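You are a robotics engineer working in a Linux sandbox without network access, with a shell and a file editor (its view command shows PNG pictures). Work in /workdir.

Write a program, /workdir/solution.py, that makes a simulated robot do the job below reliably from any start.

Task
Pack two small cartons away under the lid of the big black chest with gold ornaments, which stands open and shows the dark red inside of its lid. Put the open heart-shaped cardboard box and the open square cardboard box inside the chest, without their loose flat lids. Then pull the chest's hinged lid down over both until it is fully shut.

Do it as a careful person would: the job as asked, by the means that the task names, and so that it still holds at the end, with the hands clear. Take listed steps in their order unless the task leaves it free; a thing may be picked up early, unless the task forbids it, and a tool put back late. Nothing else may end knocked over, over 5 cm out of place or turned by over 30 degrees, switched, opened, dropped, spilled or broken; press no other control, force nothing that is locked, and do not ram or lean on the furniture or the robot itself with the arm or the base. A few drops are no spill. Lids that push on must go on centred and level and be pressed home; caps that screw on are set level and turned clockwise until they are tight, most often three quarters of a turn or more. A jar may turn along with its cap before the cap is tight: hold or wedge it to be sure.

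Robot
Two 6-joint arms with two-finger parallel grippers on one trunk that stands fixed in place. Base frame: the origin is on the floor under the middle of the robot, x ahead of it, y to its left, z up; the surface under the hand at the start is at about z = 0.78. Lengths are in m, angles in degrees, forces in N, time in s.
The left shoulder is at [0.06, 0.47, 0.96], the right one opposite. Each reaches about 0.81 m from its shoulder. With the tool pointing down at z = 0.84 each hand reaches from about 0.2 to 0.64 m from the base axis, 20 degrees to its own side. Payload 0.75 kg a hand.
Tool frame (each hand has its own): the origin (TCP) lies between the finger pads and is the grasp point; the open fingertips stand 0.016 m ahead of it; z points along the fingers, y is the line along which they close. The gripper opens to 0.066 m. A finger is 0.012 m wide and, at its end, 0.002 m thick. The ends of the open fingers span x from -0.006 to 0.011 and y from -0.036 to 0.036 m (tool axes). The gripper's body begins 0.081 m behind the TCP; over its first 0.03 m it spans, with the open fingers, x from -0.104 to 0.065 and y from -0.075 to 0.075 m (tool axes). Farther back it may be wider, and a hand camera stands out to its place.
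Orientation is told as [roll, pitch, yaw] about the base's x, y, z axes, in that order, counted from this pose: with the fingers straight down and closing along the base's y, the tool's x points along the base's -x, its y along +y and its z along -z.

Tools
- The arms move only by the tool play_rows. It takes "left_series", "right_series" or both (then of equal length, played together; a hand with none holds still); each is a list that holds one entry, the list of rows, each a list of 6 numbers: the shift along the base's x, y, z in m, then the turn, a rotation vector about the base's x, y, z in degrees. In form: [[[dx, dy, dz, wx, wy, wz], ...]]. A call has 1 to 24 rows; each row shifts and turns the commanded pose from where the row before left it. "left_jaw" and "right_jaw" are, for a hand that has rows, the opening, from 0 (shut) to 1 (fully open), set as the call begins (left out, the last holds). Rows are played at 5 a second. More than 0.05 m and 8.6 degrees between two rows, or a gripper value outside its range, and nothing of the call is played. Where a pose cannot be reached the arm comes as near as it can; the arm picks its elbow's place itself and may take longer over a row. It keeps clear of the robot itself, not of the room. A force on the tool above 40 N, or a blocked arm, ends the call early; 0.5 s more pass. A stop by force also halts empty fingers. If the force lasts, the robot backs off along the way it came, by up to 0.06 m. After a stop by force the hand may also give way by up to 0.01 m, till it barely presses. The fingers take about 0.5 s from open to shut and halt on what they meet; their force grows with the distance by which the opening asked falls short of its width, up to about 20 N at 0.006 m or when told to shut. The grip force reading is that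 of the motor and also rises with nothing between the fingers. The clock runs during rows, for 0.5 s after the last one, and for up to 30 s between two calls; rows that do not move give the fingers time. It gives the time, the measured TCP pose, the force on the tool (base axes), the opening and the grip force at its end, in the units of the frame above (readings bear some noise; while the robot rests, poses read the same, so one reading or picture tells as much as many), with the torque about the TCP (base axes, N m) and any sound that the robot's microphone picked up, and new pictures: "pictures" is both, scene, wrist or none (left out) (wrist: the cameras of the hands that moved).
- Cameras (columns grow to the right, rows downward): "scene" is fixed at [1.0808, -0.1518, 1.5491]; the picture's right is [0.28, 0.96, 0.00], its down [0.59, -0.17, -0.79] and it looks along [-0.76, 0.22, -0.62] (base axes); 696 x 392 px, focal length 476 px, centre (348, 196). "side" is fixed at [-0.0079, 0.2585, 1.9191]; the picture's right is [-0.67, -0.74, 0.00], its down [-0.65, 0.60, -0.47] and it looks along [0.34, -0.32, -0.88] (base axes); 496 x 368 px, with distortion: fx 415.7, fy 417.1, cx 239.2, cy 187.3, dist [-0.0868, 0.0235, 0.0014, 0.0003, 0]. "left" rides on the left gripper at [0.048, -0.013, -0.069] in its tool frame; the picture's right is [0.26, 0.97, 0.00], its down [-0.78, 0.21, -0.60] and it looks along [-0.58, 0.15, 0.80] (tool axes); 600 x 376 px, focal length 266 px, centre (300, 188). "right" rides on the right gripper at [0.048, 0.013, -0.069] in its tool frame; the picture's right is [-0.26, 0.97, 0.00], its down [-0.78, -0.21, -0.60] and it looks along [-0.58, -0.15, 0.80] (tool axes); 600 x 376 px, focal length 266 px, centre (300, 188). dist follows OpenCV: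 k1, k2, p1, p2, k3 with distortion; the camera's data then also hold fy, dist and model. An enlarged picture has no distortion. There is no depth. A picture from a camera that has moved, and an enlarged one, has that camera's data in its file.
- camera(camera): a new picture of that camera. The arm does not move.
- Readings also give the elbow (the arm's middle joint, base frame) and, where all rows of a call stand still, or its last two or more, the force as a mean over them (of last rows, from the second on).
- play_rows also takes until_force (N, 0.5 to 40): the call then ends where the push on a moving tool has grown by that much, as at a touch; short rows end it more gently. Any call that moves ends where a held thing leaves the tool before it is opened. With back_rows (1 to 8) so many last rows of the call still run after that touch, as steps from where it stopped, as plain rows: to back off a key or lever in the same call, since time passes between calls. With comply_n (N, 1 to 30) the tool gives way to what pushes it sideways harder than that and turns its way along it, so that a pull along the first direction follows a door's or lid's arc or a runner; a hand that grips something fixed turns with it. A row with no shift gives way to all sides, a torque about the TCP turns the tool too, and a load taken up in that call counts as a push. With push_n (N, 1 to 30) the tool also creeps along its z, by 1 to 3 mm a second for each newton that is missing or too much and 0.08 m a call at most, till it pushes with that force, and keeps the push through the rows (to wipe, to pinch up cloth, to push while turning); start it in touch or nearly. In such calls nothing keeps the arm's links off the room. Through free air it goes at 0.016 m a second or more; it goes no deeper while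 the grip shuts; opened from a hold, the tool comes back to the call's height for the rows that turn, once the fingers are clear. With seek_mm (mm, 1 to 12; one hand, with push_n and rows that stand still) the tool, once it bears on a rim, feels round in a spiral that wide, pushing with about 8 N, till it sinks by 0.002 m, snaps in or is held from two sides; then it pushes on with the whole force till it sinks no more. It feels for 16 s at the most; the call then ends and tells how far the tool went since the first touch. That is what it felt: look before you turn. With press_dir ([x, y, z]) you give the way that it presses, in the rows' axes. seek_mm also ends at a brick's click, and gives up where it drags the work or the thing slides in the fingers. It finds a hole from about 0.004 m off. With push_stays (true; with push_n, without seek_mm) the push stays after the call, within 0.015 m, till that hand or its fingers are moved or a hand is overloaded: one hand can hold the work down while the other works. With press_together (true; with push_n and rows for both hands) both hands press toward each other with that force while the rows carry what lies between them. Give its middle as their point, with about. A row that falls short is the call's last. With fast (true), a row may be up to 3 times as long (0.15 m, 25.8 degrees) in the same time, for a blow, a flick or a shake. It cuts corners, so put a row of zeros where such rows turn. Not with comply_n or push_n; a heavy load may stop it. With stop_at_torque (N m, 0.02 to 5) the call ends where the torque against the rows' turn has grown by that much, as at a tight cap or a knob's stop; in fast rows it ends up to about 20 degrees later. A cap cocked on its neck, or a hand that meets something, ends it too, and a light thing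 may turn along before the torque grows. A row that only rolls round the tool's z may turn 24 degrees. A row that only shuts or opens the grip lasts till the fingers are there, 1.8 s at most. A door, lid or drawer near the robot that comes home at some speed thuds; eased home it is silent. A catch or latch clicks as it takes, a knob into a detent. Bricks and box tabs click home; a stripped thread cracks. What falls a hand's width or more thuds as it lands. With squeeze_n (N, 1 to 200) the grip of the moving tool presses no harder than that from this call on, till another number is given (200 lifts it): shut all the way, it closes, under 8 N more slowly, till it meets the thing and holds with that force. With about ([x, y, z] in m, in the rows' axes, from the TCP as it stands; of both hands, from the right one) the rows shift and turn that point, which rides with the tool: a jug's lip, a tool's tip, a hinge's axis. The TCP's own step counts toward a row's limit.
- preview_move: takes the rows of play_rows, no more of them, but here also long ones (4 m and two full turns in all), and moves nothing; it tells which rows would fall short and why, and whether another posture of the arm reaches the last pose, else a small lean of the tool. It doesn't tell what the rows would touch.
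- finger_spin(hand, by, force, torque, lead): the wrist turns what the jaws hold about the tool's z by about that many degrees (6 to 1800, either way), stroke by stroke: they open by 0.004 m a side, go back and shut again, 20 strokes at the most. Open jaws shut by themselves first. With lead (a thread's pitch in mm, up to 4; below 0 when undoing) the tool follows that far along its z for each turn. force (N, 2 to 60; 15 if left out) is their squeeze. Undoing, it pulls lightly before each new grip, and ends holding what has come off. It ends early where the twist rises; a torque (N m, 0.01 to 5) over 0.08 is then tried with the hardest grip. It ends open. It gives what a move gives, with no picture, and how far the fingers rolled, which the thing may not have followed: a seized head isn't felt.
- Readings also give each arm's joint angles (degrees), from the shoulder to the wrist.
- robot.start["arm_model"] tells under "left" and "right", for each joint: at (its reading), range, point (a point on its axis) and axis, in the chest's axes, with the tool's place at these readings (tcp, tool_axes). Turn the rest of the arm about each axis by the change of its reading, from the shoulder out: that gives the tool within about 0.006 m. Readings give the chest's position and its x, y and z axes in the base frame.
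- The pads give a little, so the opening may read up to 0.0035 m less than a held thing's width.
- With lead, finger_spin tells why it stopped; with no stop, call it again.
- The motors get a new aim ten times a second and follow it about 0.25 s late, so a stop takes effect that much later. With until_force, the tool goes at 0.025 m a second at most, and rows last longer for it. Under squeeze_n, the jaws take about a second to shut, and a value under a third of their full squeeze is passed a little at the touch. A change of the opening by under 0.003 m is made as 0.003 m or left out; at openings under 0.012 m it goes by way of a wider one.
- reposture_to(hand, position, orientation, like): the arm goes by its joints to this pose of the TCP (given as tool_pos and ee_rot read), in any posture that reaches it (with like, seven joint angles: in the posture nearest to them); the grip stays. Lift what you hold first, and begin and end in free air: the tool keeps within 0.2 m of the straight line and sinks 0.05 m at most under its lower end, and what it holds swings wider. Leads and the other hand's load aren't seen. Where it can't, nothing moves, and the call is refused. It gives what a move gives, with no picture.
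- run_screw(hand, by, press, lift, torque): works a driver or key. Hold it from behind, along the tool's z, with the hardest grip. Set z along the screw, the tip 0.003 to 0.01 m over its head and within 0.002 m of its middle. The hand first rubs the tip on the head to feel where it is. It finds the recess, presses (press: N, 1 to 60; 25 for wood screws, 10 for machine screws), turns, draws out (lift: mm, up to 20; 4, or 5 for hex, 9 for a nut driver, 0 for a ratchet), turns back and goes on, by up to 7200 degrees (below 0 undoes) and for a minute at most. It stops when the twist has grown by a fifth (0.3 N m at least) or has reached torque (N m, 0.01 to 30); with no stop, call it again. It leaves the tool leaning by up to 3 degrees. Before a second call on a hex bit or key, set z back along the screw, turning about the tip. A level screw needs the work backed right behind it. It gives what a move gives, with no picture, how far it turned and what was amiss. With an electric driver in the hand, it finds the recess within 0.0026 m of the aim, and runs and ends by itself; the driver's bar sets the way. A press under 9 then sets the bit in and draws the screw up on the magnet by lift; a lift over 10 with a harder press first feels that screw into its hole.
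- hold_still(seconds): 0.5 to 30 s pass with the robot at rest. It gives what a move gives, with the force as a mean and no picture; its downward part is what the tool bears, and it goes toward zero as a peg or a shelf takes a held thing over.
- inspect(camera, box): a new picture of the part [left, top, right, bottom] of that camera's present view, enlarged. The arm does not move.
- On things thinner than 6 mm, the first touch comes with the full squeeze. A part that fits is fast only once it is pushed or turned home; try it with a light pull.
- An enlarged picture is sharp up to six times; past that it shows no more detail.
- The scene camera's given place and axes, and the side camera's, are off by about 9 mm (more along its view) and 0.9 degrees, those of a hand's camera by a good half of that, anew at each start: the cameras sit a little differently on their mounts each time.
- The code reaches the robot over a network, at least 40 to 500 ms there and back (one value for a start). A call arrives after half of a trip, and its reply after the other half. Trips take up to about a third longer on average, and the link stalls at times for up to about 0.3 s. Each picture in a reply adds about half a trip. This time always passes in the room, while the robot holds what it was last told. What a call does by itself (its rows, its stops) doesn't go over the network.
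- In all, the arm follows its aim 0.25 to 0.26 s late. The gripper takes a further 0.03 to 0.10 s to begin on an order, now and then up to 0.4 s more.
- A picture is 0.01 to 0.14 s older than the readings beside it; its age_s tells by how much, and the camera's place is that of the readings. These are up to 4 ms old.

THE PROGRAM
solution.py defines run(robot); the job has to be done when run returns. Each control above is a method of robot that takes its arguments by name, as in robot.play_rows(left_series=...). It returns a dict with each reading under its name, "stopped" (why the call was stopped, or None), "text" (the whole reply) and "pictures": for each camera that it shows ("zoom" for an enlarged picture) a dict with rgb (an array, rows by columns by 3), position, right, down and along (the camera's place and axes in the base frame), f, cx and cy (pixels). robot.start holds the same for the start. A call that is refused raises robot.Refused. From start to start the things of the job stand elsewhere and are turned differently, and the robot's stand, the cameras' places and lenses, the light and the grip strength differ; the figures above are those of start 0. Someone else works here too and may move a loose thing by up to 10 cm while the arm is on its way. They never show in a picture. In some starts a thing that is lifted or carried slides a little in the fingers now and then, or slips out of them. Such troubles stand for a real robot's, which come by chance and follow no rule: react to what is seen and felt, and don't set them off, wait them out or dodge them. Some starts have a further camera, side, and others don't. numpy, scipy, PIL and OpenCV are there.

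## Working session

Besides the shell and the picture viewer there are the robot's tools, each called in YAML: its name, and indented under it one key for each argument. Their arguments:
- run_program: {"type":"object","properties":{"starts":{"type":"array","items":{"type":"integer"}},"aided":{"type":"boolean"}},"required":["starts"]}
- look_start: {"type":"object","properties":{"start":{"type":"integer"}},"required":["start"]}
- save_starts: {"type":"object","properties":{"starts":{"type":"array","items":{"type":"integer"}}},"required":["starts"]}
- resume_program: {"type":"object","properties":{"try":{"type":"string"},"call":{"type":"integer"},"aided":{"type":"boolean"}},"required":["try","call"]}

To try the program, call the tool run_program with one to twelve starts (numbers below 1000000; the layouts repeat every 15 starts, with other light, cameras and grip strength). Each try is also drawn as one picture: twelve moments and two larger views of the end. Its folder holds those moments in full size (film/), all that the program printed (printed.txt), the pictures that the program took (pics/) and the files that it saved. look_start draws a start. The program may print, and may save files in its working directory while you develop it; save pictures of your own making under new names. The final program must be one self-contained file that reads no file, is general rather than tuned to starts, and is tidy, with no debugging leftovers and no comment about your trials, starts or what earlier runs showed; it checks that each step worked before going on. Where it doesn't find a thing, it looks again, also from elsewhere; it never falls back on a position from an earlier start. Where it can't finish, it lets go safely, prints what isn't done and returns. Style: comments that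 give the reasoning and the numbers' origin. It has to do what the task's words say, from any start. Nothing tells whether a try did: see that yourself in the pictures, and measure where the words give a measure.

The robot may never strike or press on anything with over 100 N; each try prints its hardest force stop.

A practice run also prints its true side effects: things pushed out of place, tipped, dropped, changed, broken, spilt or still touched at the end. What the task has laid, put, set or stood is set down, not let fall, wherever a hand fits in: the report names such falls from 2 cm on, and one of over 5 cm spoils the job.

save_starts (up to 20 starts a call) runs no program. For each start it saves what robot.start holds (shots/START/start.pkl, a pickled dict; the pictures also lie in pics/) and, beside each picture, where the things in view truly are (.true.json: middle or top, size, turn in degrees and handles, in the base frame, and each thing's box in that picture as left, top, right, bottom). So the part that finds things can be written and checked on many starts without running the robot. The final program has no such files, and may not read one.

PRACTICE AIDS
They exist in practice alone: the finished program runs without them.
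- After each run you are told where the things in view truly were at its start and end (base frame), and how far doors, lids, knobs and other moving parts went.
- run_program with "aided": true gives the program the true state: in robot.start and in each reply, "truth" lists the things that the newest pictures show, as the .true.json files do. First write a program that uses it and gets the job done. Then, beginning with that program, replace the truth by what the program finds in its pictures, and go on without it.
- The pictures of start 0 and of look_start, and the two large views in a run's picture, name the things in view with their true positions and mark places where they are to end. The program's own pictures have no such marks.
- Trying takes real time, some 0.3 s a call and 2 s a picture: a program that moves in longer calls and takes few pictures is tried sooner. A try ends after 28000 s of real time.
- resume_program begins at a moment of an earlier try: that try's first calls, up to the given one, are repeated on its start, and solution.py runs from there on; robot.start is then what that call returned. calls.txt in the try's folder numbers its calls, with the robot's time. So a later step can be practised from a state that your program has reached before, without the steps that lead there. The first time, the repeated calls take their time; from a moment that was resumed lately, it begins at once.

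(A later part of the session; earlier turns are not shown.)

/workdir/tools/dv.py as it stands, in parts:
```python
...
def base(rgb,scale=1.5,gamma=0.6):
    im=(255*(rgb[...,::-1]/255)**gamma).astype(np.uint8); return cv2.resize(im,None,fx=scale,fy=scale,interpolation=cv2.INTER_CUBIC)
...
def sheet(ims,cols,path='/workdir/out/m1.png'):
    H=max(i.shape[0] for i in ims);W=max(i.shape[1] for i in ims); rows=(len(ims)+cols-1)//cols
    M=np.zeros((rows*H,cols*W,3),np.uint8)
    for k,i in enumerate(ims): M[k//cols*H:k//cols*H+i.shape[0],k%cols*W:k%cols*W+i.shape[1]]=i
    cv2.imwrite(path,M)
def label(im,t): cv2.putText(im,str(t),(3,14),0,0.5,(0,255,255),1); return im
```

run_program:
  starts: [15,16,17,18,19,20,21,22]
  aided: true

```text
start 15: the program ran to its end; ended at 9 s after 5 calls; force stops 0; side effects: none; picture: runs/009_start15/film.png
truly, at the start (base frame, m): heart box middle [0.373, 0.154, 0.794], turned 75.0 degrees; black chest top [0.42, -0.05, 0.786], turned -90.0 degrees; square box middle [0.482, -0.262, 0.797], turned 107.0 degrees; black chest lid middle [0.558, -0.05, 0.973], turned to 100.0 degrees (shut 0.0, open 100.0); black chest middle [0.42, -0.05, 0.83], turned -90.0 degrees
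truly, at the end (base frame, m): heart box middle [0.373, 0.154, 0.794], turned 75.0 degrees; black chest top [0.42, -0.05, 0.786], turned -90.0 degrees; square box middle [0.482, -0.262, 0.797], turned 107.0 degrees; black chest lid middle [0.558, -0.05, 0.973], turned to 100.0 degrees (shut 0.0, open 100.0); ink pad middle [0.54, 0.275, 0.787], turned -90.0 degrees; black chest middle [0.42, -0.05, 0.83], turned -90.0 degrees; rubber stamp middle [0.61, 0.255, 0.814], turned -90.0 degrees; plant spray bottle trigger middle [0.764, -0.23, 0.96], turned to -0.0 degrees (shut 0.0, open 20.0); printer tray middle [0.685, -0.51, 0.811], slid to 0.0 (shut 0.0, open 0.348); pot lid middle [0.631, 0.354, 0.814], turned -90.0 degrees; black paint pot middle [0.631, 0.354, 0.798], turned -90.0 degrees; plant spray bottle middle [0.795, -0.23, 0.892], turned 0.0 degrees; palette middle [0.55, 0.445, 0.786], turned -88.0 degrees; ink pad lid middle [0.69, 0.135, 0.783], turned 0.0 degrees; round brush middle [0.793, -0.142, 0.889], turned -17.0 degrees; flat brush middle [0.78, -0.092, 0.89], turned -158.0 degrees
truly, parts that move: black chest lid turns from 0 (shut) to 100 (open) degrees: 100 at the start, 100 to 100 on the way, 100 at the end; plant spray bottle trigger turns from 0 (shut) to 20 (open) degrees: -0 at the start, -0 to -0 on the way, -0 at the end; printer tray slides from 0 (shut) to 348 (open) mm: 0 at the start, 0 to 0 on the way, 0 at the end

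start 16: the program ran to its end; ended at 12 s after 5 calls; force stops 0; side effects: none; picture: runs/009_start16/film.png
truly, at the start (base frame, m): heart box middle [0.351, 0.254, 0.794], turned -45.0 degrees; black chest top [0.42, 0.0, 0.786], turned -90.0 degrees; square box middle [0.465, -0.21, 0.797], turned 38.0 degrees; black chest lid middle [0.558, 0.0, 0.973], turned to 100.0 degrees (shut 0.0, open 100.0); black chest middle [0.42, 0.0, 0.83], turned -90.0 degrees
truly, at the end (base frame, m): heart box middle [0.351, 0.254, 0.794], turned -45.0 degrees; black chest top [0.42, 0.0, 0.786], turned -90.0 degrees; square box middle [0.465, -0.21, 0.797], turned 38.0 degrees; black chest lid middle [0.558, 0.0, 0.973], turned to 100.0 degrees (shut 0.0, open 100.0); ink pad middle [0.54, 0.325, 0.787], turned -90.0 degrees; black chest middle [0.42, 0.0, 0.83], turned -90.0 degrees; rubber stamp middle [0.61, 0.305, 0.814], turned -90.0 degrees; plant spray bottle trigger middle [0.764, -0.18, 0.96], turned to -0.0 degrees (shut 0.0, open 20.0); palette middle [0.55, 0.495, 0.786], turned -88.0 degrees; pot lid middle [0.631, 0.404, 0.814], turned -90.0 degrees; printer tray middle [0.685, -0.46, 0.811], slid to 0.0 (shut 0.0, open 0.348); plant spray bottle middle [0.795, -0.18, 0.892], turned 0.0 degrees; round brush middle [0.793, -0.092, 0.889], turned -17.0 degrees; flat brush middle [0.78, -0.042, 0.89], turned -158.0 degrees; ink pad lid middle [0.69, 0.185, 0.783], turned 0.0 degrees; brush pot middle [0.795, -0.065, 0.83], turned -90.0 degrees
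truly, parts that move: black chest lid turns from 0 (shut) to 100 (open) degrees: 100 at the start, 100 to 100 on the way, 100 at the end; plant spray bottle trigger turns from 0 (shut) to 20 (open) degrees: -0 at the start, -0 to -0 on the way, -0 at the end; printer tray slides from 0 (shut) to 348 (open) mm: 0 at the start, 0 to 0 on the way, 0 at the end

start 17: the program ran to its end; ended at 12 s after 5 calls; force stops 0; side effects: none; picture: runs/009_start17/film.png
truly, at the start (base frame, m): heart box middle [0.482, 0.259, 0.794], turned -119.0 degrees; black chest top [0.42, 0.05, 0.786], turned -90.0 degrees; square box middle [0.481, -0.159, 0.797], turned -94.0 degrees; black chest lid middle [0.558, 0.05, 0.973], turned to 100.0 degrees (shut 0.0, open 100.0); blank film middle [0.365, -0.56, 0.78], its own corners [[0.47, -0.412, 0.78], [0.26, -0.412, 0.78], [0.26, -0.708, 0.78], [0.47, -0.709, 0.78]], 100% lying open; power key middle [0.55, -0.582, 0.831], slid to -0.0 (shut 0.0, open 0.002); black chest middle [0.42, 0.05, 0.83], turned -90.0 degrees
truly, at the end (base frame, m): heart box middle [0.482, 0.259, 0.794], turned -119.0 degrees; square box middle [0.481, -0.159, 0.797], turned -94.0 degrees; black chest lid middle [0.558, 0.05, 0.973], turned to 100.0 degrees (shut 0.0, open 100.0); ink pad middle [0.54, 0.375, 0.787], turned -90.0 degrees; rubber stamp middle [0.61, 0.355, 0.814], turned -90.0 degrees; pot lid middle [0.631, 0.454, 0.814], turned -90.0 degrees; black chest middle [0.42, 0.05, 0.83], turned -90.0 degrees; black paint pot middle [0.631, 0.454, 0.798], turned -90.0 degrees; ink pad lid middle [0.69, 0.235, 0.783], turned 0.0 degrees; rose sculpture middle [0.778, 0.352, 0.849], turned -90.0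 degrees; plant spray bottle trigger middle [0.764, -0.13, 0.96], turned to -0.0 degrees (shut 0.0, open 20.0); palette middle [0.55, 0.545, 0.786], turned -87.0 degrees; printer tray middle [0.685, -0.41, 0.811], slid to 0.0 (shut 0.0, open 0.348); plant spray bottle middle [0.795, -0.13, 0.892], turned 0.0 degrees; water jar middle [0.785, 0.185, 0.83], turned -90.0 degrees; round brush middle [0.793, -0.042, 0.889], turned -17.0 degrees
truly, parts that move: black chest lid turns from 0 (shut) to 100 (open) degrees: 100 at the start, 100 to 100 on the way, 100 at the end; power key slides from 0 (shut) to 2 (open) mm: -0 at the start, -0 to -0 on the way, -0 at the end; plant spray bottle trigger turns from 0 (shut) to 20 (open) degrees: -0 at the start, -0 to -0 on the way, -0 at the end; printer tray slides from 0 (shut) to 348 (open) mm: 0 at the start, 0 to 0 on the way, 0 at the end

start 18: the program ran to its end; ended at 10 s after 5 calls; force stops 0; side effects: none; picture: runs/009_start18/film.png
truly, at the start (base frame, m): heart box middle [0.41, 0.207, 0.794], turned 176.0 degrees; black chest top [0.42, 0.0, 0.786], turned -90.0 degrees; square box middle [0.401, -0.259, 0.797], turned -33.0 degrees; black chest lid middle [0.558, 0.0, 0.973], turned to 100.0 degrees (shut 0.0, open 100.0); black chest middle [0.42, 0.0, 0.83], turned -90.0 degrees
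truly, at the end (base frame, m): heart box middle [0.41, 0.207, 0.794], turned 176.0 degrees; black chest top [0.42, 0.0, 0.786], turned -90.0 degrees; square box middle [0.401, -0.259, 0.797], turned -33.0 degrees; black chest lid middle [0.558, 0.0, 0.973], turned to 100.0 degrees (shut 0.0, open 100.0); ink pad middle [0.54, 0.325, 0.787], turned -90.0 degrees; rubber stamp middle [0.61, 0.305, 0.814], turned -90.0 degrees; black chest middle [0.42, 0.0, 0.83], turned -90.0 degrees; pot lid middle [0.631, 0.404, 0.814], turned -90.0 degrees; black paint pot middle [0.631, 0.404, 0.798], turned -90.0 degrees; ink pad lid middle [0.69, 0.185, 0.783], turned 0.0 degrees; palette middle [0.55, 0.495, 0.786], turned -88.0 degrees; blank film middle [0.365, -0.61, 0.78], its own corners [[0.47, -0.462, 0.78], [0.26, -0.462, 0.78], [0.26, -0.759, 0.78], [0.47, -0.759, 0.78]], 100% lying open; rose sculpture middle [0.778, 0.301, 0.849], turned -90.0 degrees; printer tray middle [0.685, -0.46, 0.811], slid to 0.0 (shut 0.0, open 0.348); power key middle [0.55, -0.633, 0.831], slid to -0.0 (shut 0.0, open 0.002); plant spray bottle trigger middle [0.764, -0.18, 0.96], turned to -0.0 degrees (shut 0.0, open 20.0)
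truly, parts that move: black chest lid turns from 0 (shut) to 100 (open) degrees: 100 at the start, 100 to 100 on the way, 100 at the end; plant spray bottle trigger turns from 0 (shut) to 20 (open) degrees: -0 at the start, -0 to -0 on the way, -0 at the end; printer tray slides from 0 (shut) to 348 (open) mm: 0 at the start, 0 to 0 on the way, 0 at the end; power key slides from 0 (shut) to 2 (open) mm: -0 at the start, -0 to -0 on the way, -0 at the end

start 19: the program ran to its end; ended at 11 s after 5 calls; force stops 0; side effects: none; picture: runs/009_start19/film.png
truly, at the start (base frame, m): heart box middle [0.482, 0.249, 0.794], turned 164.0 degrees; black chest top [0.47, -0.05, 0.786], turned -90.0 degrees; square box middle [0.439, -0.335, 0.797], turned -80.0 degrees; black chest lid middle [0.608, -0.05, 0.973], turned to 100.0 degrees (shut 0.0, open 100.0); black chest middle [0.47, -0.05, 0.83], turned -90.0 degrees
truly, at the end (base frame, m): heart box middle [0.482, 0.249, 0.794], turned 164.0 degrees; square box middle [0.439, -0.335, 0.797], turned -80.0 degrees; black chest lid middle [0.608, -0.05, 0.973], turned to 100.0 degrees (shut 0.0, open 100.0); ink pad middle [0.59, 0.275, 0.787], turned -90.0 degrees; rubber stamp middle [0.66, 0.255, 0.814], turned -90.0 degrees; pot lid middle [0.681, 0.354, 0.814], turned -90.0 degrees; palette middle [0.6, 0.445, 0.786], turned -88.0 degrees; black paint pot middle [0.681, 0.354, 0.798], turned -90.0 degrees; blank film middle [0.415, -0.66, 0.78], its own corners [[0.52, -0.512, 0.78], [0.31, -0.512, 0.78], [0.31, -0.809, 0.78], [0.52, -0.809, 0.78]], 100% lying open; black chest middle [0.47, -0.05, 0.83], turned -90.0 degrees; rose sculpture middle [0.828, 0.251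, 0.849], turned -90.0 degrees; ink pad lid middle [0.74, 0.135, 0.783], turned 0.0 degrees; printer tray middle [0.735, -0.51, 0.811], slid to 0.0 (shut 0.0, open 0.348); jar lid middle [0.6, 0.595, 0.787], turned -90.0 degrees; twine middle [0.695, 0.541, 0.782]; plant spray bottle trigger middle [0.814, -0.23, 0.96], turned to -0.0 degrees (shut 0.0, open 20.0)
truly, parts that move: black chest lid turns from 0 (shut) to 100 (open) degrees: 100 at the start, 100 to 100 on the way, 100 at the end; printer tray slides from 0 (shut) to 348 (open) mm: 0 at the start, 0 to 0 on the way, 0 at the end; plant spray bottle trigger turns from 0 (shut) to 20 (open) degrees: -0 at the start, -0 to -0 on the way, -0 at the end

start 20: the program ran to its end; ended at 13 s after 5 calls; force stops 0; side effects: none; picture: runs/009_start20/film.png
truly, at the start (base frame, m): heart box middle [0.48, 0.283, 0.794], turned 126.0 degrees; black chest top [0.42, 0.1, 0.786], turned -90.0 degrees; square box middle [0.321, -0.155, 0.797], turned 28.0 degrees; black chest lid middle [0.558, 0.1, 0.973], turned to 100.0 degrees (shut 0.0, open 100.0); blank film middle [0.365, -0.51, 0.78], its own corners [[0.47, -0.362, 0.78], [0.26, -0.362, 0.78], [0.26, -0.658, 0.78], [0.47, -0.659, 0.78]], 100% lying open; black chest middle [0.42, 0.1, 0.83], turned -90.0 degrees; power key middle [0.55, -0.532, 0.831], slid to -0.0 (shut 0.0, open 0.002)
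truly, at the end (base frame, m): heart box middle [0.48, 0.283, 0.794], turned 126.0 degrees; square box middle [0.321, -0.155, 0.797], turned 28.0 degrees; black chest lid middle [0.558, 0.1, 0.973], turned to 100.0 degrees (shut 0.0, open 100.0); ink pad middle [0.54, 0.425, 0.787], turned -90.0 degrees; rubber stamp middle [0.61, 0.405, 0.814], turned -90.0 degrees; black chest middle [0.42, 0.1, 0.83], turned -90.0 degrees; ink pad lid middle [0.69, 0.285, 0.783], turned 0.0 degrees; pot lid middle [0.631, 0.504, 0.814], turned -90.0 degrees; black paint pot middle [0.631, 0.504, 0.798], turned -90.0 degrees; rose sculpture middle [0.778, 0.402, 0.849], turned -90.0 degrees; palette middle [0.55, 0.595, 0.786], turned -87.0 degrees; water jar middle [0.785, 0.235, 0.83], turned -90.0 degrees; blank film middle [0.365, -0.51, 0.78], its own corners [[0.47, -0.362, 0.78], [0.26, -0.362, 0.78], [0.26, -0.658, 0.78], [0.47, -0.659, 0.78]], 100% lying open; ochre paint pot middle [0.79, 0.135, 0.81], turned -90.0 degrees; flat brush middle [0.78, 0.058, 0.89], turned -158.0 degrees; printer tray middle [0.685, -0.36, 0.811], slid to 0.0 (shut 0.0, open 0.348)
truly, parts that move: black chest lid turns from 0 (shut) to 100 (open) degrees: 100 at the start, 100 to 100 on the way, 100 at the end; power key slides from 0 (shut) to 2 (open) mm: -0 at the start, -0 to -0 on the way, -0 at the end; printer tray slides from 0 (shut) to 348 (open) mm: 0 at the start, 0 to 0 on the way, 0 at the end

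start 21: the program ran to its end; ended at 14 s after 5 calls; force stops 0; side effects: none; picture: runs/009_start21/film.png
truly, at the start (base frame, m): heart box middle [0.379, 0.237, 0.794], turned -95.0 degrees; black chest top [0.42, 0.05, 0.786], turned -90.0 degrees; square box middle [0.414, -0.258, 0.797], turned 142.0 degrees; black chest lid middle [0.558, 0.05, 0.973], turned to 100.0 degrees (shut 0.0, open 100.0); black chest middle [0.42, 0.05, 0.83], turned -90.0 degrees
truly, at the end (base frame, m): heart box middle [0.379, 0.237, 0.794], turned -95.0 degrees; black chest top [0.42, 0.05, 0.786], turned -90.0 degrees; square box middle [0.414, -0.258, 0.797], turned 142.0 degrees; black chest lid middle [0.558, 0.05, 0.973], turned to 100.0 degrees (shut 0.0, open 100.0); black chest middle [0.42, 0.05, 0.83], turned -90.0 degrees; ink pad middle [0.54, 0.375, 0.787], turned -90.0 degrees; rubber stamp middle [0.61, 0.355, 0.814], turned -90.0 degrees; blank film middle [0.365, -0.56, 0.78], its own corners [[0.47, -0.412, 0.78], [0.26, -0.412, 0.78], [0.26, -0.709, 0.78], [0.47, -0.709, 0.78]], 100% lying open; printer tray middle [0.685, -0.41, 0.811], slid to 0.0 (shut 0.0, open 0.348); pot lid middle [0.631, 0.454, 0.814], turned -90.0 degrees; black paint pot middle [0.631, 0.454, 0.798], turned -90.0 degrees; ink pad lid middle [0.69, 0.235, 0.783], turned 0.0 degrees; palette middle [0.55, 0.545, 0.786], turned -88.0 degrees; rose sculpture middle [0.778, 0.351, 0.849], turned -90.0 degrees; clean key middle [0.69, -0.583, 0.831], slid to -0.0 (shut 0.0, open 0.002)
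truly, parts that move: black chest lid turns from 0 (shut) to 100 (open) degrees: 100 at the start, 100 to 100 on the way, 100 at the end; printer tray slides from 0 (shut) to 348 (open) mm: 0 at the start, 0 to 0 on the way, 0 at the end; clean key slides from 0 (shut) to 2 (open) mm: -0 at the start, -0 to -0 on the way, -0 at the end

start 22: the program ran to its end; ended at 10 s after 5 calls; force stops 0; side effects: none; picture: runs/009_start22/film.png
truly, at the start (base frame, m): heart box middle [0.407, 0.304, 0.794], turned 140.0 degrees; black chest top [0.42, 0.0, 0.786], turned -90.0 degrees; square box middle [0.42, -0.281, 0.797], turned 180.0 degrees; black chest lid middle [0.558, 0.0, 0.973], turned to 100.0 degrees (shut 0.0, open 100.0); black chest middle [0.42, 0.0, 0.83], turned -90.0 degrees
truly, at the end (base frame, m): heart box middle [0.407, 0.304, 0.794], turned 140.0 degrees; square box middle [0.42, -0.281, 0.797], turned 180.0 degrees; black chest lid middle [0.558, 0.0, 0.973], turned to 100.0 degrees (shut 0.0, open 100.0); ink pad middle [0.54, 0.325, 0.787], turned -90.0 degrees; rubber stamp middle [0.61, 0.305, 0.814], turned -90.0 degrees; palette middle [0.55, 0.495, 0.786], turned -87.0 degrees; pot lid middle [0.631, 0.404, 0.814], turned -90.0 degrees; black paint pot middle [0.631, 0.404, 0.798], turned -90.0 degrees; black chest middle [0.42, 0.0, 0.83], turned -90.0 degrees; printer tray middle [0.685, -0.46, 0.811], slid to 0.0 (shut 0.0, open 0.348); rose sculpture middle [0.778, 0.302, 0.849], turned -90.0 degrees; ink pad lid middle [0.69, 0.185, 0.783], turned 0.0 degrees; power key middle [0.55, -0.632, 0.831], slid to -0.0 (shut 0.0, open 0.002); jar lid middle [0.55, 0.645, 0.787], turned -90.0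 degrees; plant spray bottle trigger middle [0.764, -0.18, 0.96], turned to -0.0 degrees (shut 0.0, open 20.0); twine middle [0.645, 0.592, 0.782]
truly, parts that move: black chest lid turns from 0 (shut) to 100 (open) degrees: 100 at the start, 100 to 100 on the way, 100 at the end; plant spray bottle trigger turns from 0 (shut) to 20 (open) degrees: -0 at the start, -0 to -0 on the way, -0 at the end; printer tray slides from 0 (shut) to 348 (open) mm: 0 at the start, 0 to 0 on the way, 0 at the end; power key slides from 0 (shut) to 2 (open) mm: -0 at the start, -0 to -0 on the way, -0 at the end
```

run_program:
  starts: [23,24,25,26,27,28,29]
  aided: true

```text
start 23: the program ran to its end; ended at 13 s after 5 calls; force stops 0; side effects: none; picture: runs/010_start23/film.png
truly, at the start (base frame, m): heart box middle [0.366, 0.23, 0.794], turned -176.0 degrees; black chest top [0.42, 0.0, 0.786], turned -90.0 degrees; square box middle [0.435, -0.188, 0.797], turned -134.0 degrees; black chest lid middle [0.558, 0.0, 0.973], turned to 100.0 degrees (shut 0.0, open 100.0); black chest middle [0.42, 0.0, 0.83], turned -90.0 degrees
truly, at the end (base frame, m): heart box middle [0.366, 0.23, 0.794], turned -176.0 degrees; black chest top [0.42, 0.0, 0.786], turned -90.0 degrees; square box middle [0.435, -0.188, 0.797], turned -134.0 degrees; black chest lid middle [0.558, 0.0, 0.973], turned to 100.0 degrees (shut 0.0, open 100.0); ink pad middle [0.54, 0.325, 0.787], turned -90.0 degrees; black chest middle [0.42, 0.0, 0.83], turned -90.0 degrees; rubber stamp middle [0.61, 0.305, 0.814], turned -90.0 degrees; pot lid middle [0.631, 0.404, 0.814], turned -90.0 degrees; palette middle [0.55, 0.495, 0.786], turned -87.0 degrees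; black paint pot middle [0.631, 0.404, 0.798], turned -90.0 degrees; plant spray bottle trigger middle [0.764, -0.18, 0.96], turned to -0.0 degrees (shut 0.0, open 20.0); printer tray middle [0.685, -0.46, 0.811], slid to 0.0 (shut 0.0, open 0.348); ink pad lid middle [0.69, 0.185, 0.783], turned 0.0 degrees; plant spray bottle middle [0.795, -0.18, 0.892], turned 0.0 degrees; rose sculpture middle [0.778, 0.302, 0.849], turned -90.0 degrees; round brush middle [0.793, -0.092, 0.889], turned -17.0 degrees
truly, parts that move: black chest lid turns from 0 (shut) to 100 (open) degrees: 100 at the start, 100 to 100 on the way, 100 at the end; plant spray bottle trigger turns from 0 (shut) to 20 (open) degrees: -0 at the start, -0 to -0 on the way, -0 at the end; printer tray slides from 0 (shut) to 348 (open) mm: 0 at the start, 0 to 0 on the way, 0 at the end

start 24: the program ran to its end; ended at 10 s after 5 calls; force stops 0; side effects: none; picture: runs/010_start24/film.png
truly, at the start (base frame, m): heart box middle [0.435, 0.223, 0.794], turned -28.0 degrees; black chest top [0.42, -0.05, 0.786], turned -90.0 degrees; square box middle [0.311, -0.255, 0.797], turned -82.0 degrees; black chest lid middle [0.558, -0.05, 0.973], turned to 100.0 degrees (shut 0.0, open 100.0); black chest middle [0.42, -0.05, 0.83], turned -90.0 degrees
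truly, at the end (base frame, m): heart box middle [0.435, 0.223, 0.794], turned -28.0 degrees; black chest top [0.42, -0.05, 0.786], turned -90.0 degrees; square box middle [0.311, -0.255, 0.797], turned -82.0 degrees; black chest lid middle [0.558, -0.05, 0.973], turned to 100.0 degrees (shut 0.0, open 100.0); ink pad middle [0.54, 0.275, 0.787], turned -90.0 degrees; rubber stamp middle [0.61, 0.255, 0.814], turned -90.0 degrees; pot lid middle [0.631, 0.354, 0.814], turned -90.0 degrees; black paint pot middle [0.631, 0.354, 0.798], turned -90.0 degrees; palette middle [0.55, 0.445, 0.786], turned -87.0 degrees; black chest middle [0.42, -0.05, 0.83], turned -90.0 degrees; ink pad lid middle [0.69, 0.135, 0.783], turned 0.0 degrees; rose sculpture middle [0.778, 0.252, 0.849], turned -90.0 degrees; jar lid middle [0.55, 0.595, 0.787], turned -90.0 degrees; twine middle [0.645, 0.542, 0.782]; blank film middle [0.365, -0.66, 0.78], its own corners [[0.47, -0.512, 0.78], [0.26, -0.512, 0.78], [0.26, -0.808, 0.78], [0.47, -0.809, 0.78]], 100% lying open; water jar middle [0.785, 0.085, 0.83], turned -90.0 degrees
truly, parts that move: black chest lid turns from 0 (shut) to 100 (open) degrees: 100 at the start, 100 to 100 on the way, 100 at the end; plant spray bottle trigger turns from 0 (shut) to 20 (open) degrees: -0 at the start, -0 to -0 on the way, -0 at the end

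start 25: the program ran to its end; ended at 10 s after 5 calls; force stops 0; side effects: none; picture: runs/010_start25/film.png
truly, at the start (base frame, m): heart box middle [0.357, 0.172, 0.794], turned -34.0 degrees; black chest top [0.42, 0.0, 0.786], turned -90.0 degrees; square box middle [0.426, -0.227, 0.797], turned 50.0 degrees; black chest lid middle [0.558, 0.0, 0.973], turned to 100.0 degrees (shut 0.0, open 100.0); black chest middle [0.42, 0.0, 0.83], turned -90.0 degrees
truly, at the end (base frame, m): heart box middle [0.357, 0.172, 0.794], turned -34.0 degrees; black chest top [0.42, 0.0, 0.786], turned -90.0 degrees; square box middle [0.426, -0.227, 0.797], turned 50.0 degrees; black chest lid middle [0.558, 0.0, 0.973], turned to 100.0 degrees (shut 0.0, open 100.0); black chest middle [0.42, 0.0, 0.83], turned -90.0 degrees; ink pad middle [0.54, 0.325, 0.787], turned -90.0 degrees; rubber stamp middle [0.61, 0.305, 0.814], turned -90.0 degrees; plant spray bottle trigger middle [0.764, -0.18, 0.96], turned to -0.0 degrees (shut 0.0, open 20.0); printer tray middle [0.685, -0.46, 0.811], slid to 0.0 (shut 0.0, open 0.348); pot lid middle [0.631, 0.404, 0.814], turned -90.0 degrees; black paint pot middle [0.631, 0.404, 0.798], turned -90.0 degrees; ink pad lid middle [0.69, 0.185, 0.783], turned 0.0 degrees; palette middle [0.55, 0.495, 0.786], turned -87.0 degrees; blank film middle [0.365, -0.61, 0.78], its own corners [[0.47, -0.462, 0.78], [0.26, -0.462, 0.78], [0.26, -0.758, 0.78], [0.47, -0.759, 0.78]], 100% lying open; plant spray bottle middle [0.795, -0.18, 0.892], turned 0.0 degrees; rose sculpture middle [0.778, 0.302, 0.849], turned -90.0 degrees
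truly, parts that move: black chest lid turns from 0 (shut) to 100 (open) degrees: 100 at the start, 100 to 100 on the way, 100 at the end; plant spray bottle trigger turns from 0 (shut) to 20 (open) degrees: -0 at the start, -0 to -0 on the way, -0 at the end; printer tray slides from 0 (shut) to 348 (open) mm: 0 at the start, 0 to 0 on the way, 0 at the end

start 26: the program ran to its end; ended at 11 s after 5 calls; force stops 0; side effects: none; picture: runs/010_start26/film.png
truly, at the start (base frame, m): heart box middle [0.437, 0.262, 0.794], turned 76.0 degrees; black chest top [0.42, 0.0, 0.786], turned -90.0 degrees; square box middle [0.346, -0.282, 0.797], turned 33.0 degrees; black chest lid middle [0.558, 0.0, 0.973], turned to 100.0 degrees (shut 0.0, open 100.0); black chest middle [0.42, 0.0, 0.83], turned -90.0 degrees
truly, at the end (base frame, m): heart box middle [0.437, 0.262, 0.794], turned 76.0 degrees; square box middle [0.346, -0.282, 0.797], turned 33.0 degrees; black chest lid middle [0.558, 0.0, 0.973], turned to 100.0 degrees (shut 0.0, open 100.0); ink pad middle [0.54, 0.325, 0.787], turned -90.0 degrees; rubber stamp middle [0.61, 0.305, 0.814], turned -90.0 degrees; pot lid middle [0.631, 0.404, 0.814], turned -90.0 degrees; black paint pot middle [0.631, 0.404, 0.798], turned -90.0 degrees; palette middle [0.55, 0.495, 0.786], turned -87.0 degrees; black chest middle [0.42, 0.0, 0.83], turned -90.0 degrees; ink pad lid middle [0.69, 0.185, 0.783], turned 0.0 degrees; rose sculpture middle [0.778, 0.302, 0.849], turned -90.0 degrees; blank film middle [0.365, -0.61, 0.78], its own corners [[0.47, -0.462, 0.78], [0.26, -0.462, 0.78], [0.26, -0.758, 0.78], [0.47, -0.759, 0.78]], 100% lying open; twine middle [0.645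, 0.592, 0.782]; printer tray middle [0.685, -0.46, 0.811], slid to 0.0 (shut 0.0, open 0.348); water jar middle [0.785, 0.135, 0.83], turned -90.0 degrees
truly, parts that move: black chest lid turns from 0 (shut) to 100 (open) degrees: 100 at the start, 100 to 100 on the way, 100 at the end; plant spray bottle trigger turns from 0 (shut) to 20 (open) degrees: -0 at the start, -0 to -0 on the way, -0 at the end; printer tray slides from 0 (shut) to 348 (open) mm: 0 at the start, 0 to 0 on the way, 0 at the end

start 27: the program ran to its end; ended at 13 s after 5 calls; force stops 0; side effects: none; picture: runs/010_start27/film.png
truly, at the start (base frame, m): heart box middle [0.415, 0.301, 0.794], turned -149.0 degrees; black chest top [0.47, 0.05, 0.786], turned -90.0 degrees; square box middle [0.521, -0.177, 0.797], turned -54.0 degrees; black chest lid middle [0.608, 0.05, 0.973], turned to 100.0 degrees (shut 0.0, open 100.0); blank film middle [0.415, -0.56, 0.78], its own corners [[0.52, -0.412, 0.78], [0.31, -0.412, 0.78], [0.31, -0.708, 0.78], [0.52, -0.709, 0.78]], 100% lying open; black chest middle [0.47, 0.05, 0.83], turned -90.0 degrees
truly, at the end (base frame, m): heart box middle [0.415, 0.301, 0.794], turned -149.0 degrees; square box middle [0.521, -0.177, 0.797], turned -54.0 degrees; black chest lid middle [0.608, 0.05, 0.973], turned to 100.0 degrees (shut 0.0, open 100.0); ink pad middle [0.59, 0.375, 0.787], turned -90.0 degrees; black chest middle [0.47, 0.05, 0.83], turned -90.0 degrees; rubber stamp middle [0.66, 0.355, 0.814], turned -90.0 degrees; plant spray bottle trigger middle [0.814, -0.13, 0.96], turned to -0.0 degrees (shut 0.0, open 20.0); printer tray middle [0.735, -0.41, 0.811], slid to 0.0 (shut 0.0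, open 0.348); pot lid middle [0.681, 0.454, 0.814], turned -90.0 degrees; palette middle [0.6, 0.545, 0.786], turned -87.0 degrees; black paint pot middle [0.681, 0.454, 0.798], turned -90.0 degrees; plant spray bottle middle [0.845, -0.13, 0.892], turned 0.0 degrees; round brush middle [0.843, -0.042, 0.889], turned -17.0 degrees; ink pad lid middle [0.74, 0.235, 0.783], turned 0.0 degrees; flat brush middle [0.83, 0.008, 0.89], turned -158.0 degrees; blank film middle [0.415, -0.56, 0.78], its own corners [[0.52, -0.412, 0.78], [0.31, -0.412, 0.78], [0.31, -0.708, 0.78], [0.52, -0.709, 0.78]], 100% lying open
truly, parts that move: black chest lid turns from 0 (shut) to 100 (open) degrees: 100 at the start, 100 to 100 on the way, 100 at the end; plant spray bottle trigger turns from 0 (shut) to 20 (open) degrees: -0 at the start, -0 to -0 on the way, -0 at the end; printer tray slides from 0 (shut) to 348 (open) mm: 0 at the start, 0 to 0 on the way, 0 at the end

start 28: the program ran to its end; ended at 12 s after 5 calls; force stops 0; side effects: none; picture: runs/010_start28/film.png
truly, at the start (base frame, m): heart box middle [0.418, 0.266, 0.794], turned 128.0 degrees; black chest top [0.42, 0.0, 0.786], turned -90.0 degrees; square box middle [0.406, -0.274, 0.797], turned -168.0 degrees; black chest lid middle [0.558, 0.0, 0.973], turned to 100.0 degrees (shut 0.0, open 100.0); black chest middle [0.42, 0.0, 0.83], turned -90.0 degrees
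truly, at the end (base frame, m): heart box middle [0.418, 0.266, 0.794], turned 128.0 degrees; black chest top [0.42, 0.0, 0.786], turned -90.0 degrees; square box middle [0.406, -0.274, 0.797], turned -168.0 degrees; black chest lid middle [0.558, 0.0, 0.973], turned to 100.0 degrees (shut 0.0, open 100.0); ink pad middle [0.54, 0.325, 0.787], turned -90.0 degrees; rubber stamp middle [0.61, 0.305, 0.814], turned -90.0 degrees; pot lid middle [0.631, 0.404, 0.814], turned -90.0 degrees; black paint pot middle [0.631, 0.404, 0.798], turned -90.0 degrees; palette middle [0.55, 0.495, 0.786], turned -88.0 degrees; black chest middle [0.42, 0.0, 0.83], turned -90.0 degrees; ink pad lid middle [0.69, 0.185, 0.783], turned 0.0 degrees; blank film middle [0.365, -0.61, 0.78], its own corners [[0.47, -0.462, 0.78], [0.26, -0.462, 0.78], [0.26, -0.759, 0.78], [0.47, -0.759, 0.78]], 100% lying open; rose sculpture middle [0.778, 0.301, 0.849], turned -90.0 degrees; printer tray middle [0.685, -0.46, 0.811], slid to 0.0 (shut 0.0, open 0.348); plant spray bottle trigger middle [0.764, -0.18, 0.96], turned to -0.0 degrees (shut 0.0, open 20.0); twine middle [0.645, 0.591, 0.782]
truly, parts that move: black chest lid turns from 0 (shut) to 100 (open) degrees: 100 at the start, 100 to 100 on the way, 100 at the end; plant spray bottle trigger turns from 0 (shut) to 20 (open) degrees: -0 at the start, -0 to -0 on the way, -0 at the end; printer tray slides from 0 (shut) to 348 (open) mm: 0 at the start, 0 to 0 on the way, 0 at the end

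start 29: the program ran to its end; ended at 9 s after 5 calls; force stops 0; side effects: none; picture: runs/010_start29/film.png
truly, at the start (base frame, m): heart box middle [0.344, 0.18, 0.794], turned 179.0 degrees; black chest top [0.42, 0.0, 0.786], turned -90.0 degrees; square box middle [0.362, -0.196, 0.797], turned 121.0 degrees; black chest lid middle [0.558, 0.0, 0.973], turned to 100.0 degrees (shut 0.0, open 100.0); black chest middle [0.42, 0.0, 0.83], turned -90.0 degrees
truly, at the end (base frame, m): heart box middle [0.344, 0.18, 0.794], turned 179.0 degrees; black chest top [0.42, 0.0, 0.786], turned -90.0 degrees; square box middle [0.362, -0.196, 0.797], turned 121.0 degrees; black chest lid middle [0.558, 0.0, 0.973], turned to 100.0 degrees (shut 0.0, open 100.0); black chest middle [0.42, 0.0, 0.83], turned -90.0 degrees; ink pad middle [0.54, 0.325, 0.787], turned -90.0 degrees; rubber stamp middle [0.61, 0.305, 0.814], turned -90.0 degrees; pot lid middle [0.631, 0.404, 0.814], turned -90.0 degrees; black paint pot middle [0.631, 0.404, 0.798], turned -90.0 degrees; palette middle [0.55, 0.495, 0.786], turned -87.0 degrees; ink pad lid middle [0.69, 0.185, 0.783], turned 0.0 degrees; plant spray bottle trigger middle [0.764, -0.18, 0.96], turned to -0.0 degrees (shut 0.0, open 20.0); rose sculpture middle [0.778, 0.302, 0.849], turned -90.0 degrees; printer tray middle [0.685, -0.46, 0.811], slid to 0.0 (shut 0.0, open 0.348)
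truly, parts that move: black chest lid turns from 0 (shut) to 100 (open) degrees: 100 at the start, 100 to 100 on the way, 100 at the end; plant spray bottle trigger turns from 0 (shut) to 20 (open) degrees: -0 at the start, -0 to -0 on the way, -0 at the end; printer tray slides from 0 (shut) to 348 (open) mm: 0 at the start, 0 to 0 on the way, 0 at the end
```

```bash
cd /workdir; cat >> tools/dv.py <<'E'
import glob,json
from scipy.spatial.transform import Rotation as _R
def reading(o,h):
    T=np.eye(4); T[:3,:3]=_R.from_euler('xyz',o[h+'_ee_rot'],degrees=True).as_matrix(); T[:3,3]=o[h+'_tool_pos']; return T@np.diag([-1.,1,-1,1])
def campose(p):
    T=np.eye(4); u,_,vt=np.linalg.svd(np.array([p['right'],p['down'],p['along']]).T); T[:3,:3]=u@vt; T[:3,3]=p['position']; return T
def load(run): return pickle.load(open(glob.glob(f'/workdir/runs/{run}/log.pkl')[-1],'rb'))
def layout(n):
    T={}
    for f in glob.glob(f'/workdir/shots/{n%15}/pics/*.true.json'):
        for t in json.load(open(f))['things']:
            if 'centre' in t: T[t['name']]=t
    return T
E
rm -f out/m1.png; cd tools; python - <<'E'
from dv import *
ims=[]
for n in(15,20,27):
    L=load(f'0*_start{n}')
    for h in('left','right')[(n==20):][:1] if n!=27 else ('left','right'):
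        for i in(1,2,3,4): ims.append(label(base(L[i][2]['pictures'][h]['rgb'],0.7,0.8),(n,h,i)))
sheet(ims,4)
E
```

```text
(no output)
```

View /workdir/out/m1.png

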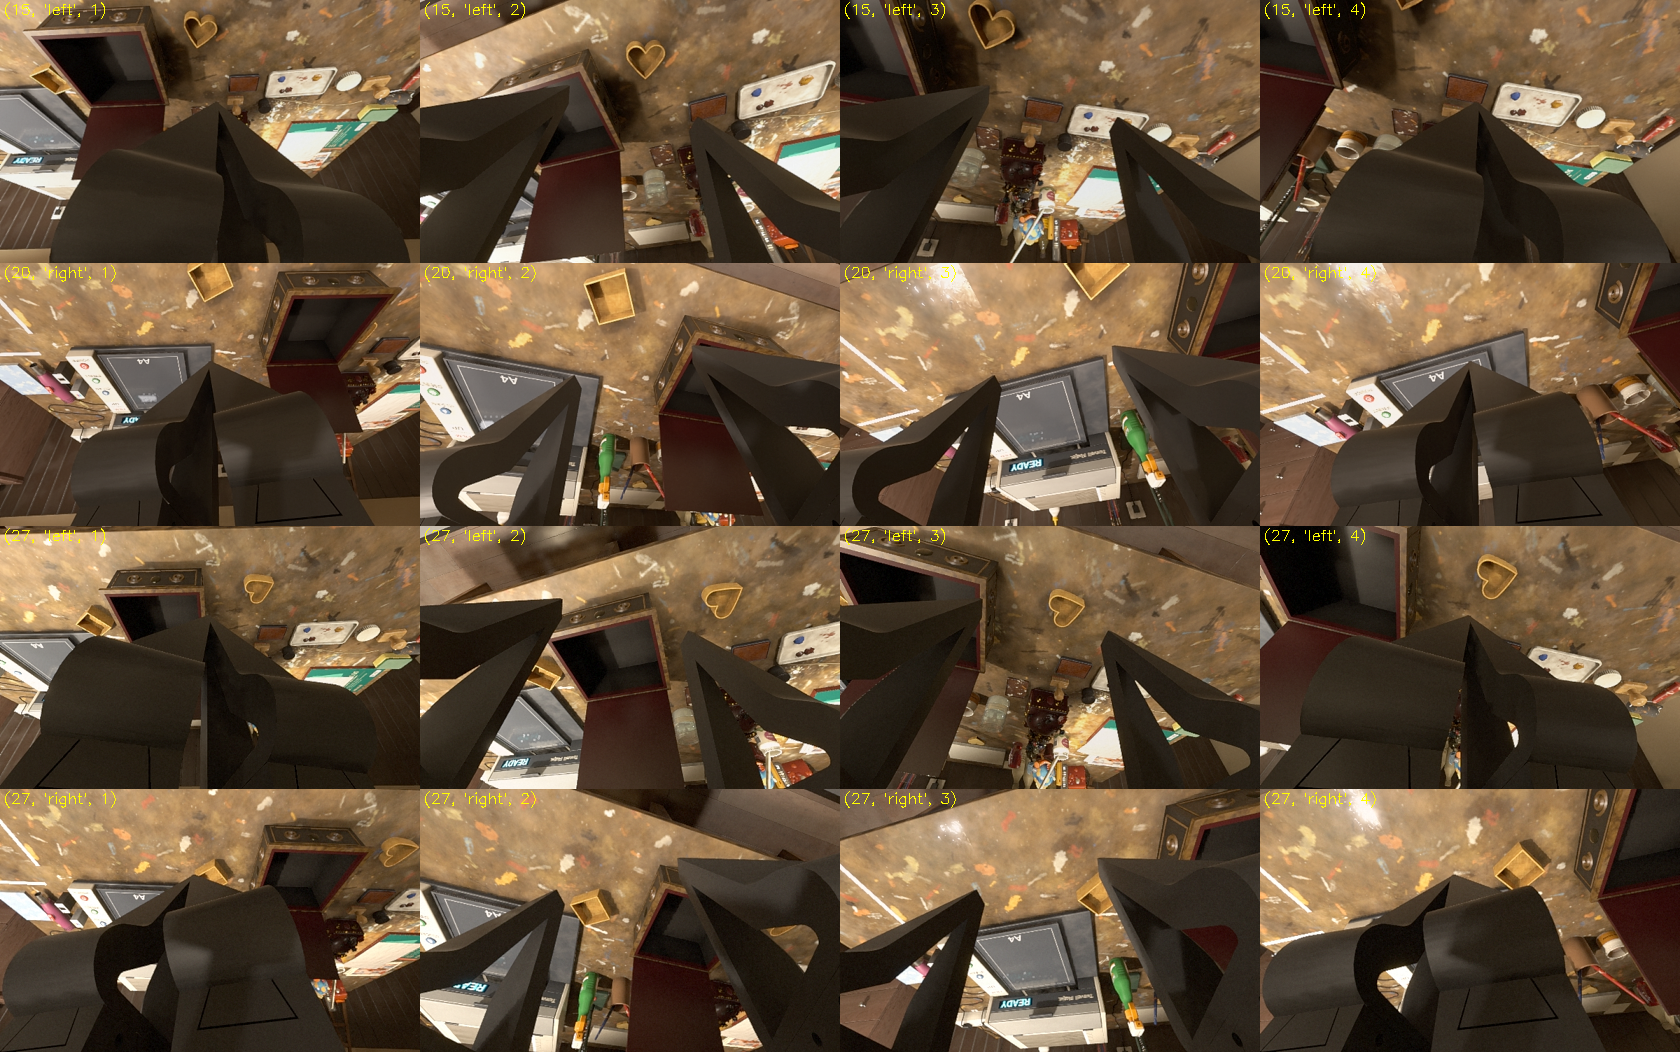

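```bash
cd /workdir/tools; rm -f ../out/m1.png; python - <<'E'
from dv import *
ims=[]
for n in(15,17,19,22,24,27):
    L=load(f'0*_start{n}')
    for h in('left','right'):
        rgb=L[2][2]['pictures'][h]['rgb'][:230,60:540]
        f=cv2.GaussianBlur(rgb.astype(np.float32),(0,0),1.0)
        c=np.log((f[...,0]+f[...,1])/2+4)-np.log(f[...,2]+4)
        ims+= [label(base(rgb,0.85,0.8),(n,h)),cv2.resize(cv2.applyColorMap(np.clip(c*150,0,255).astype(np.uint8),cv2.COLORMAP_TURBO),None,fx=.85,fy=.85)]
sheet(ims,4)
E
```

```text
(no output)
```

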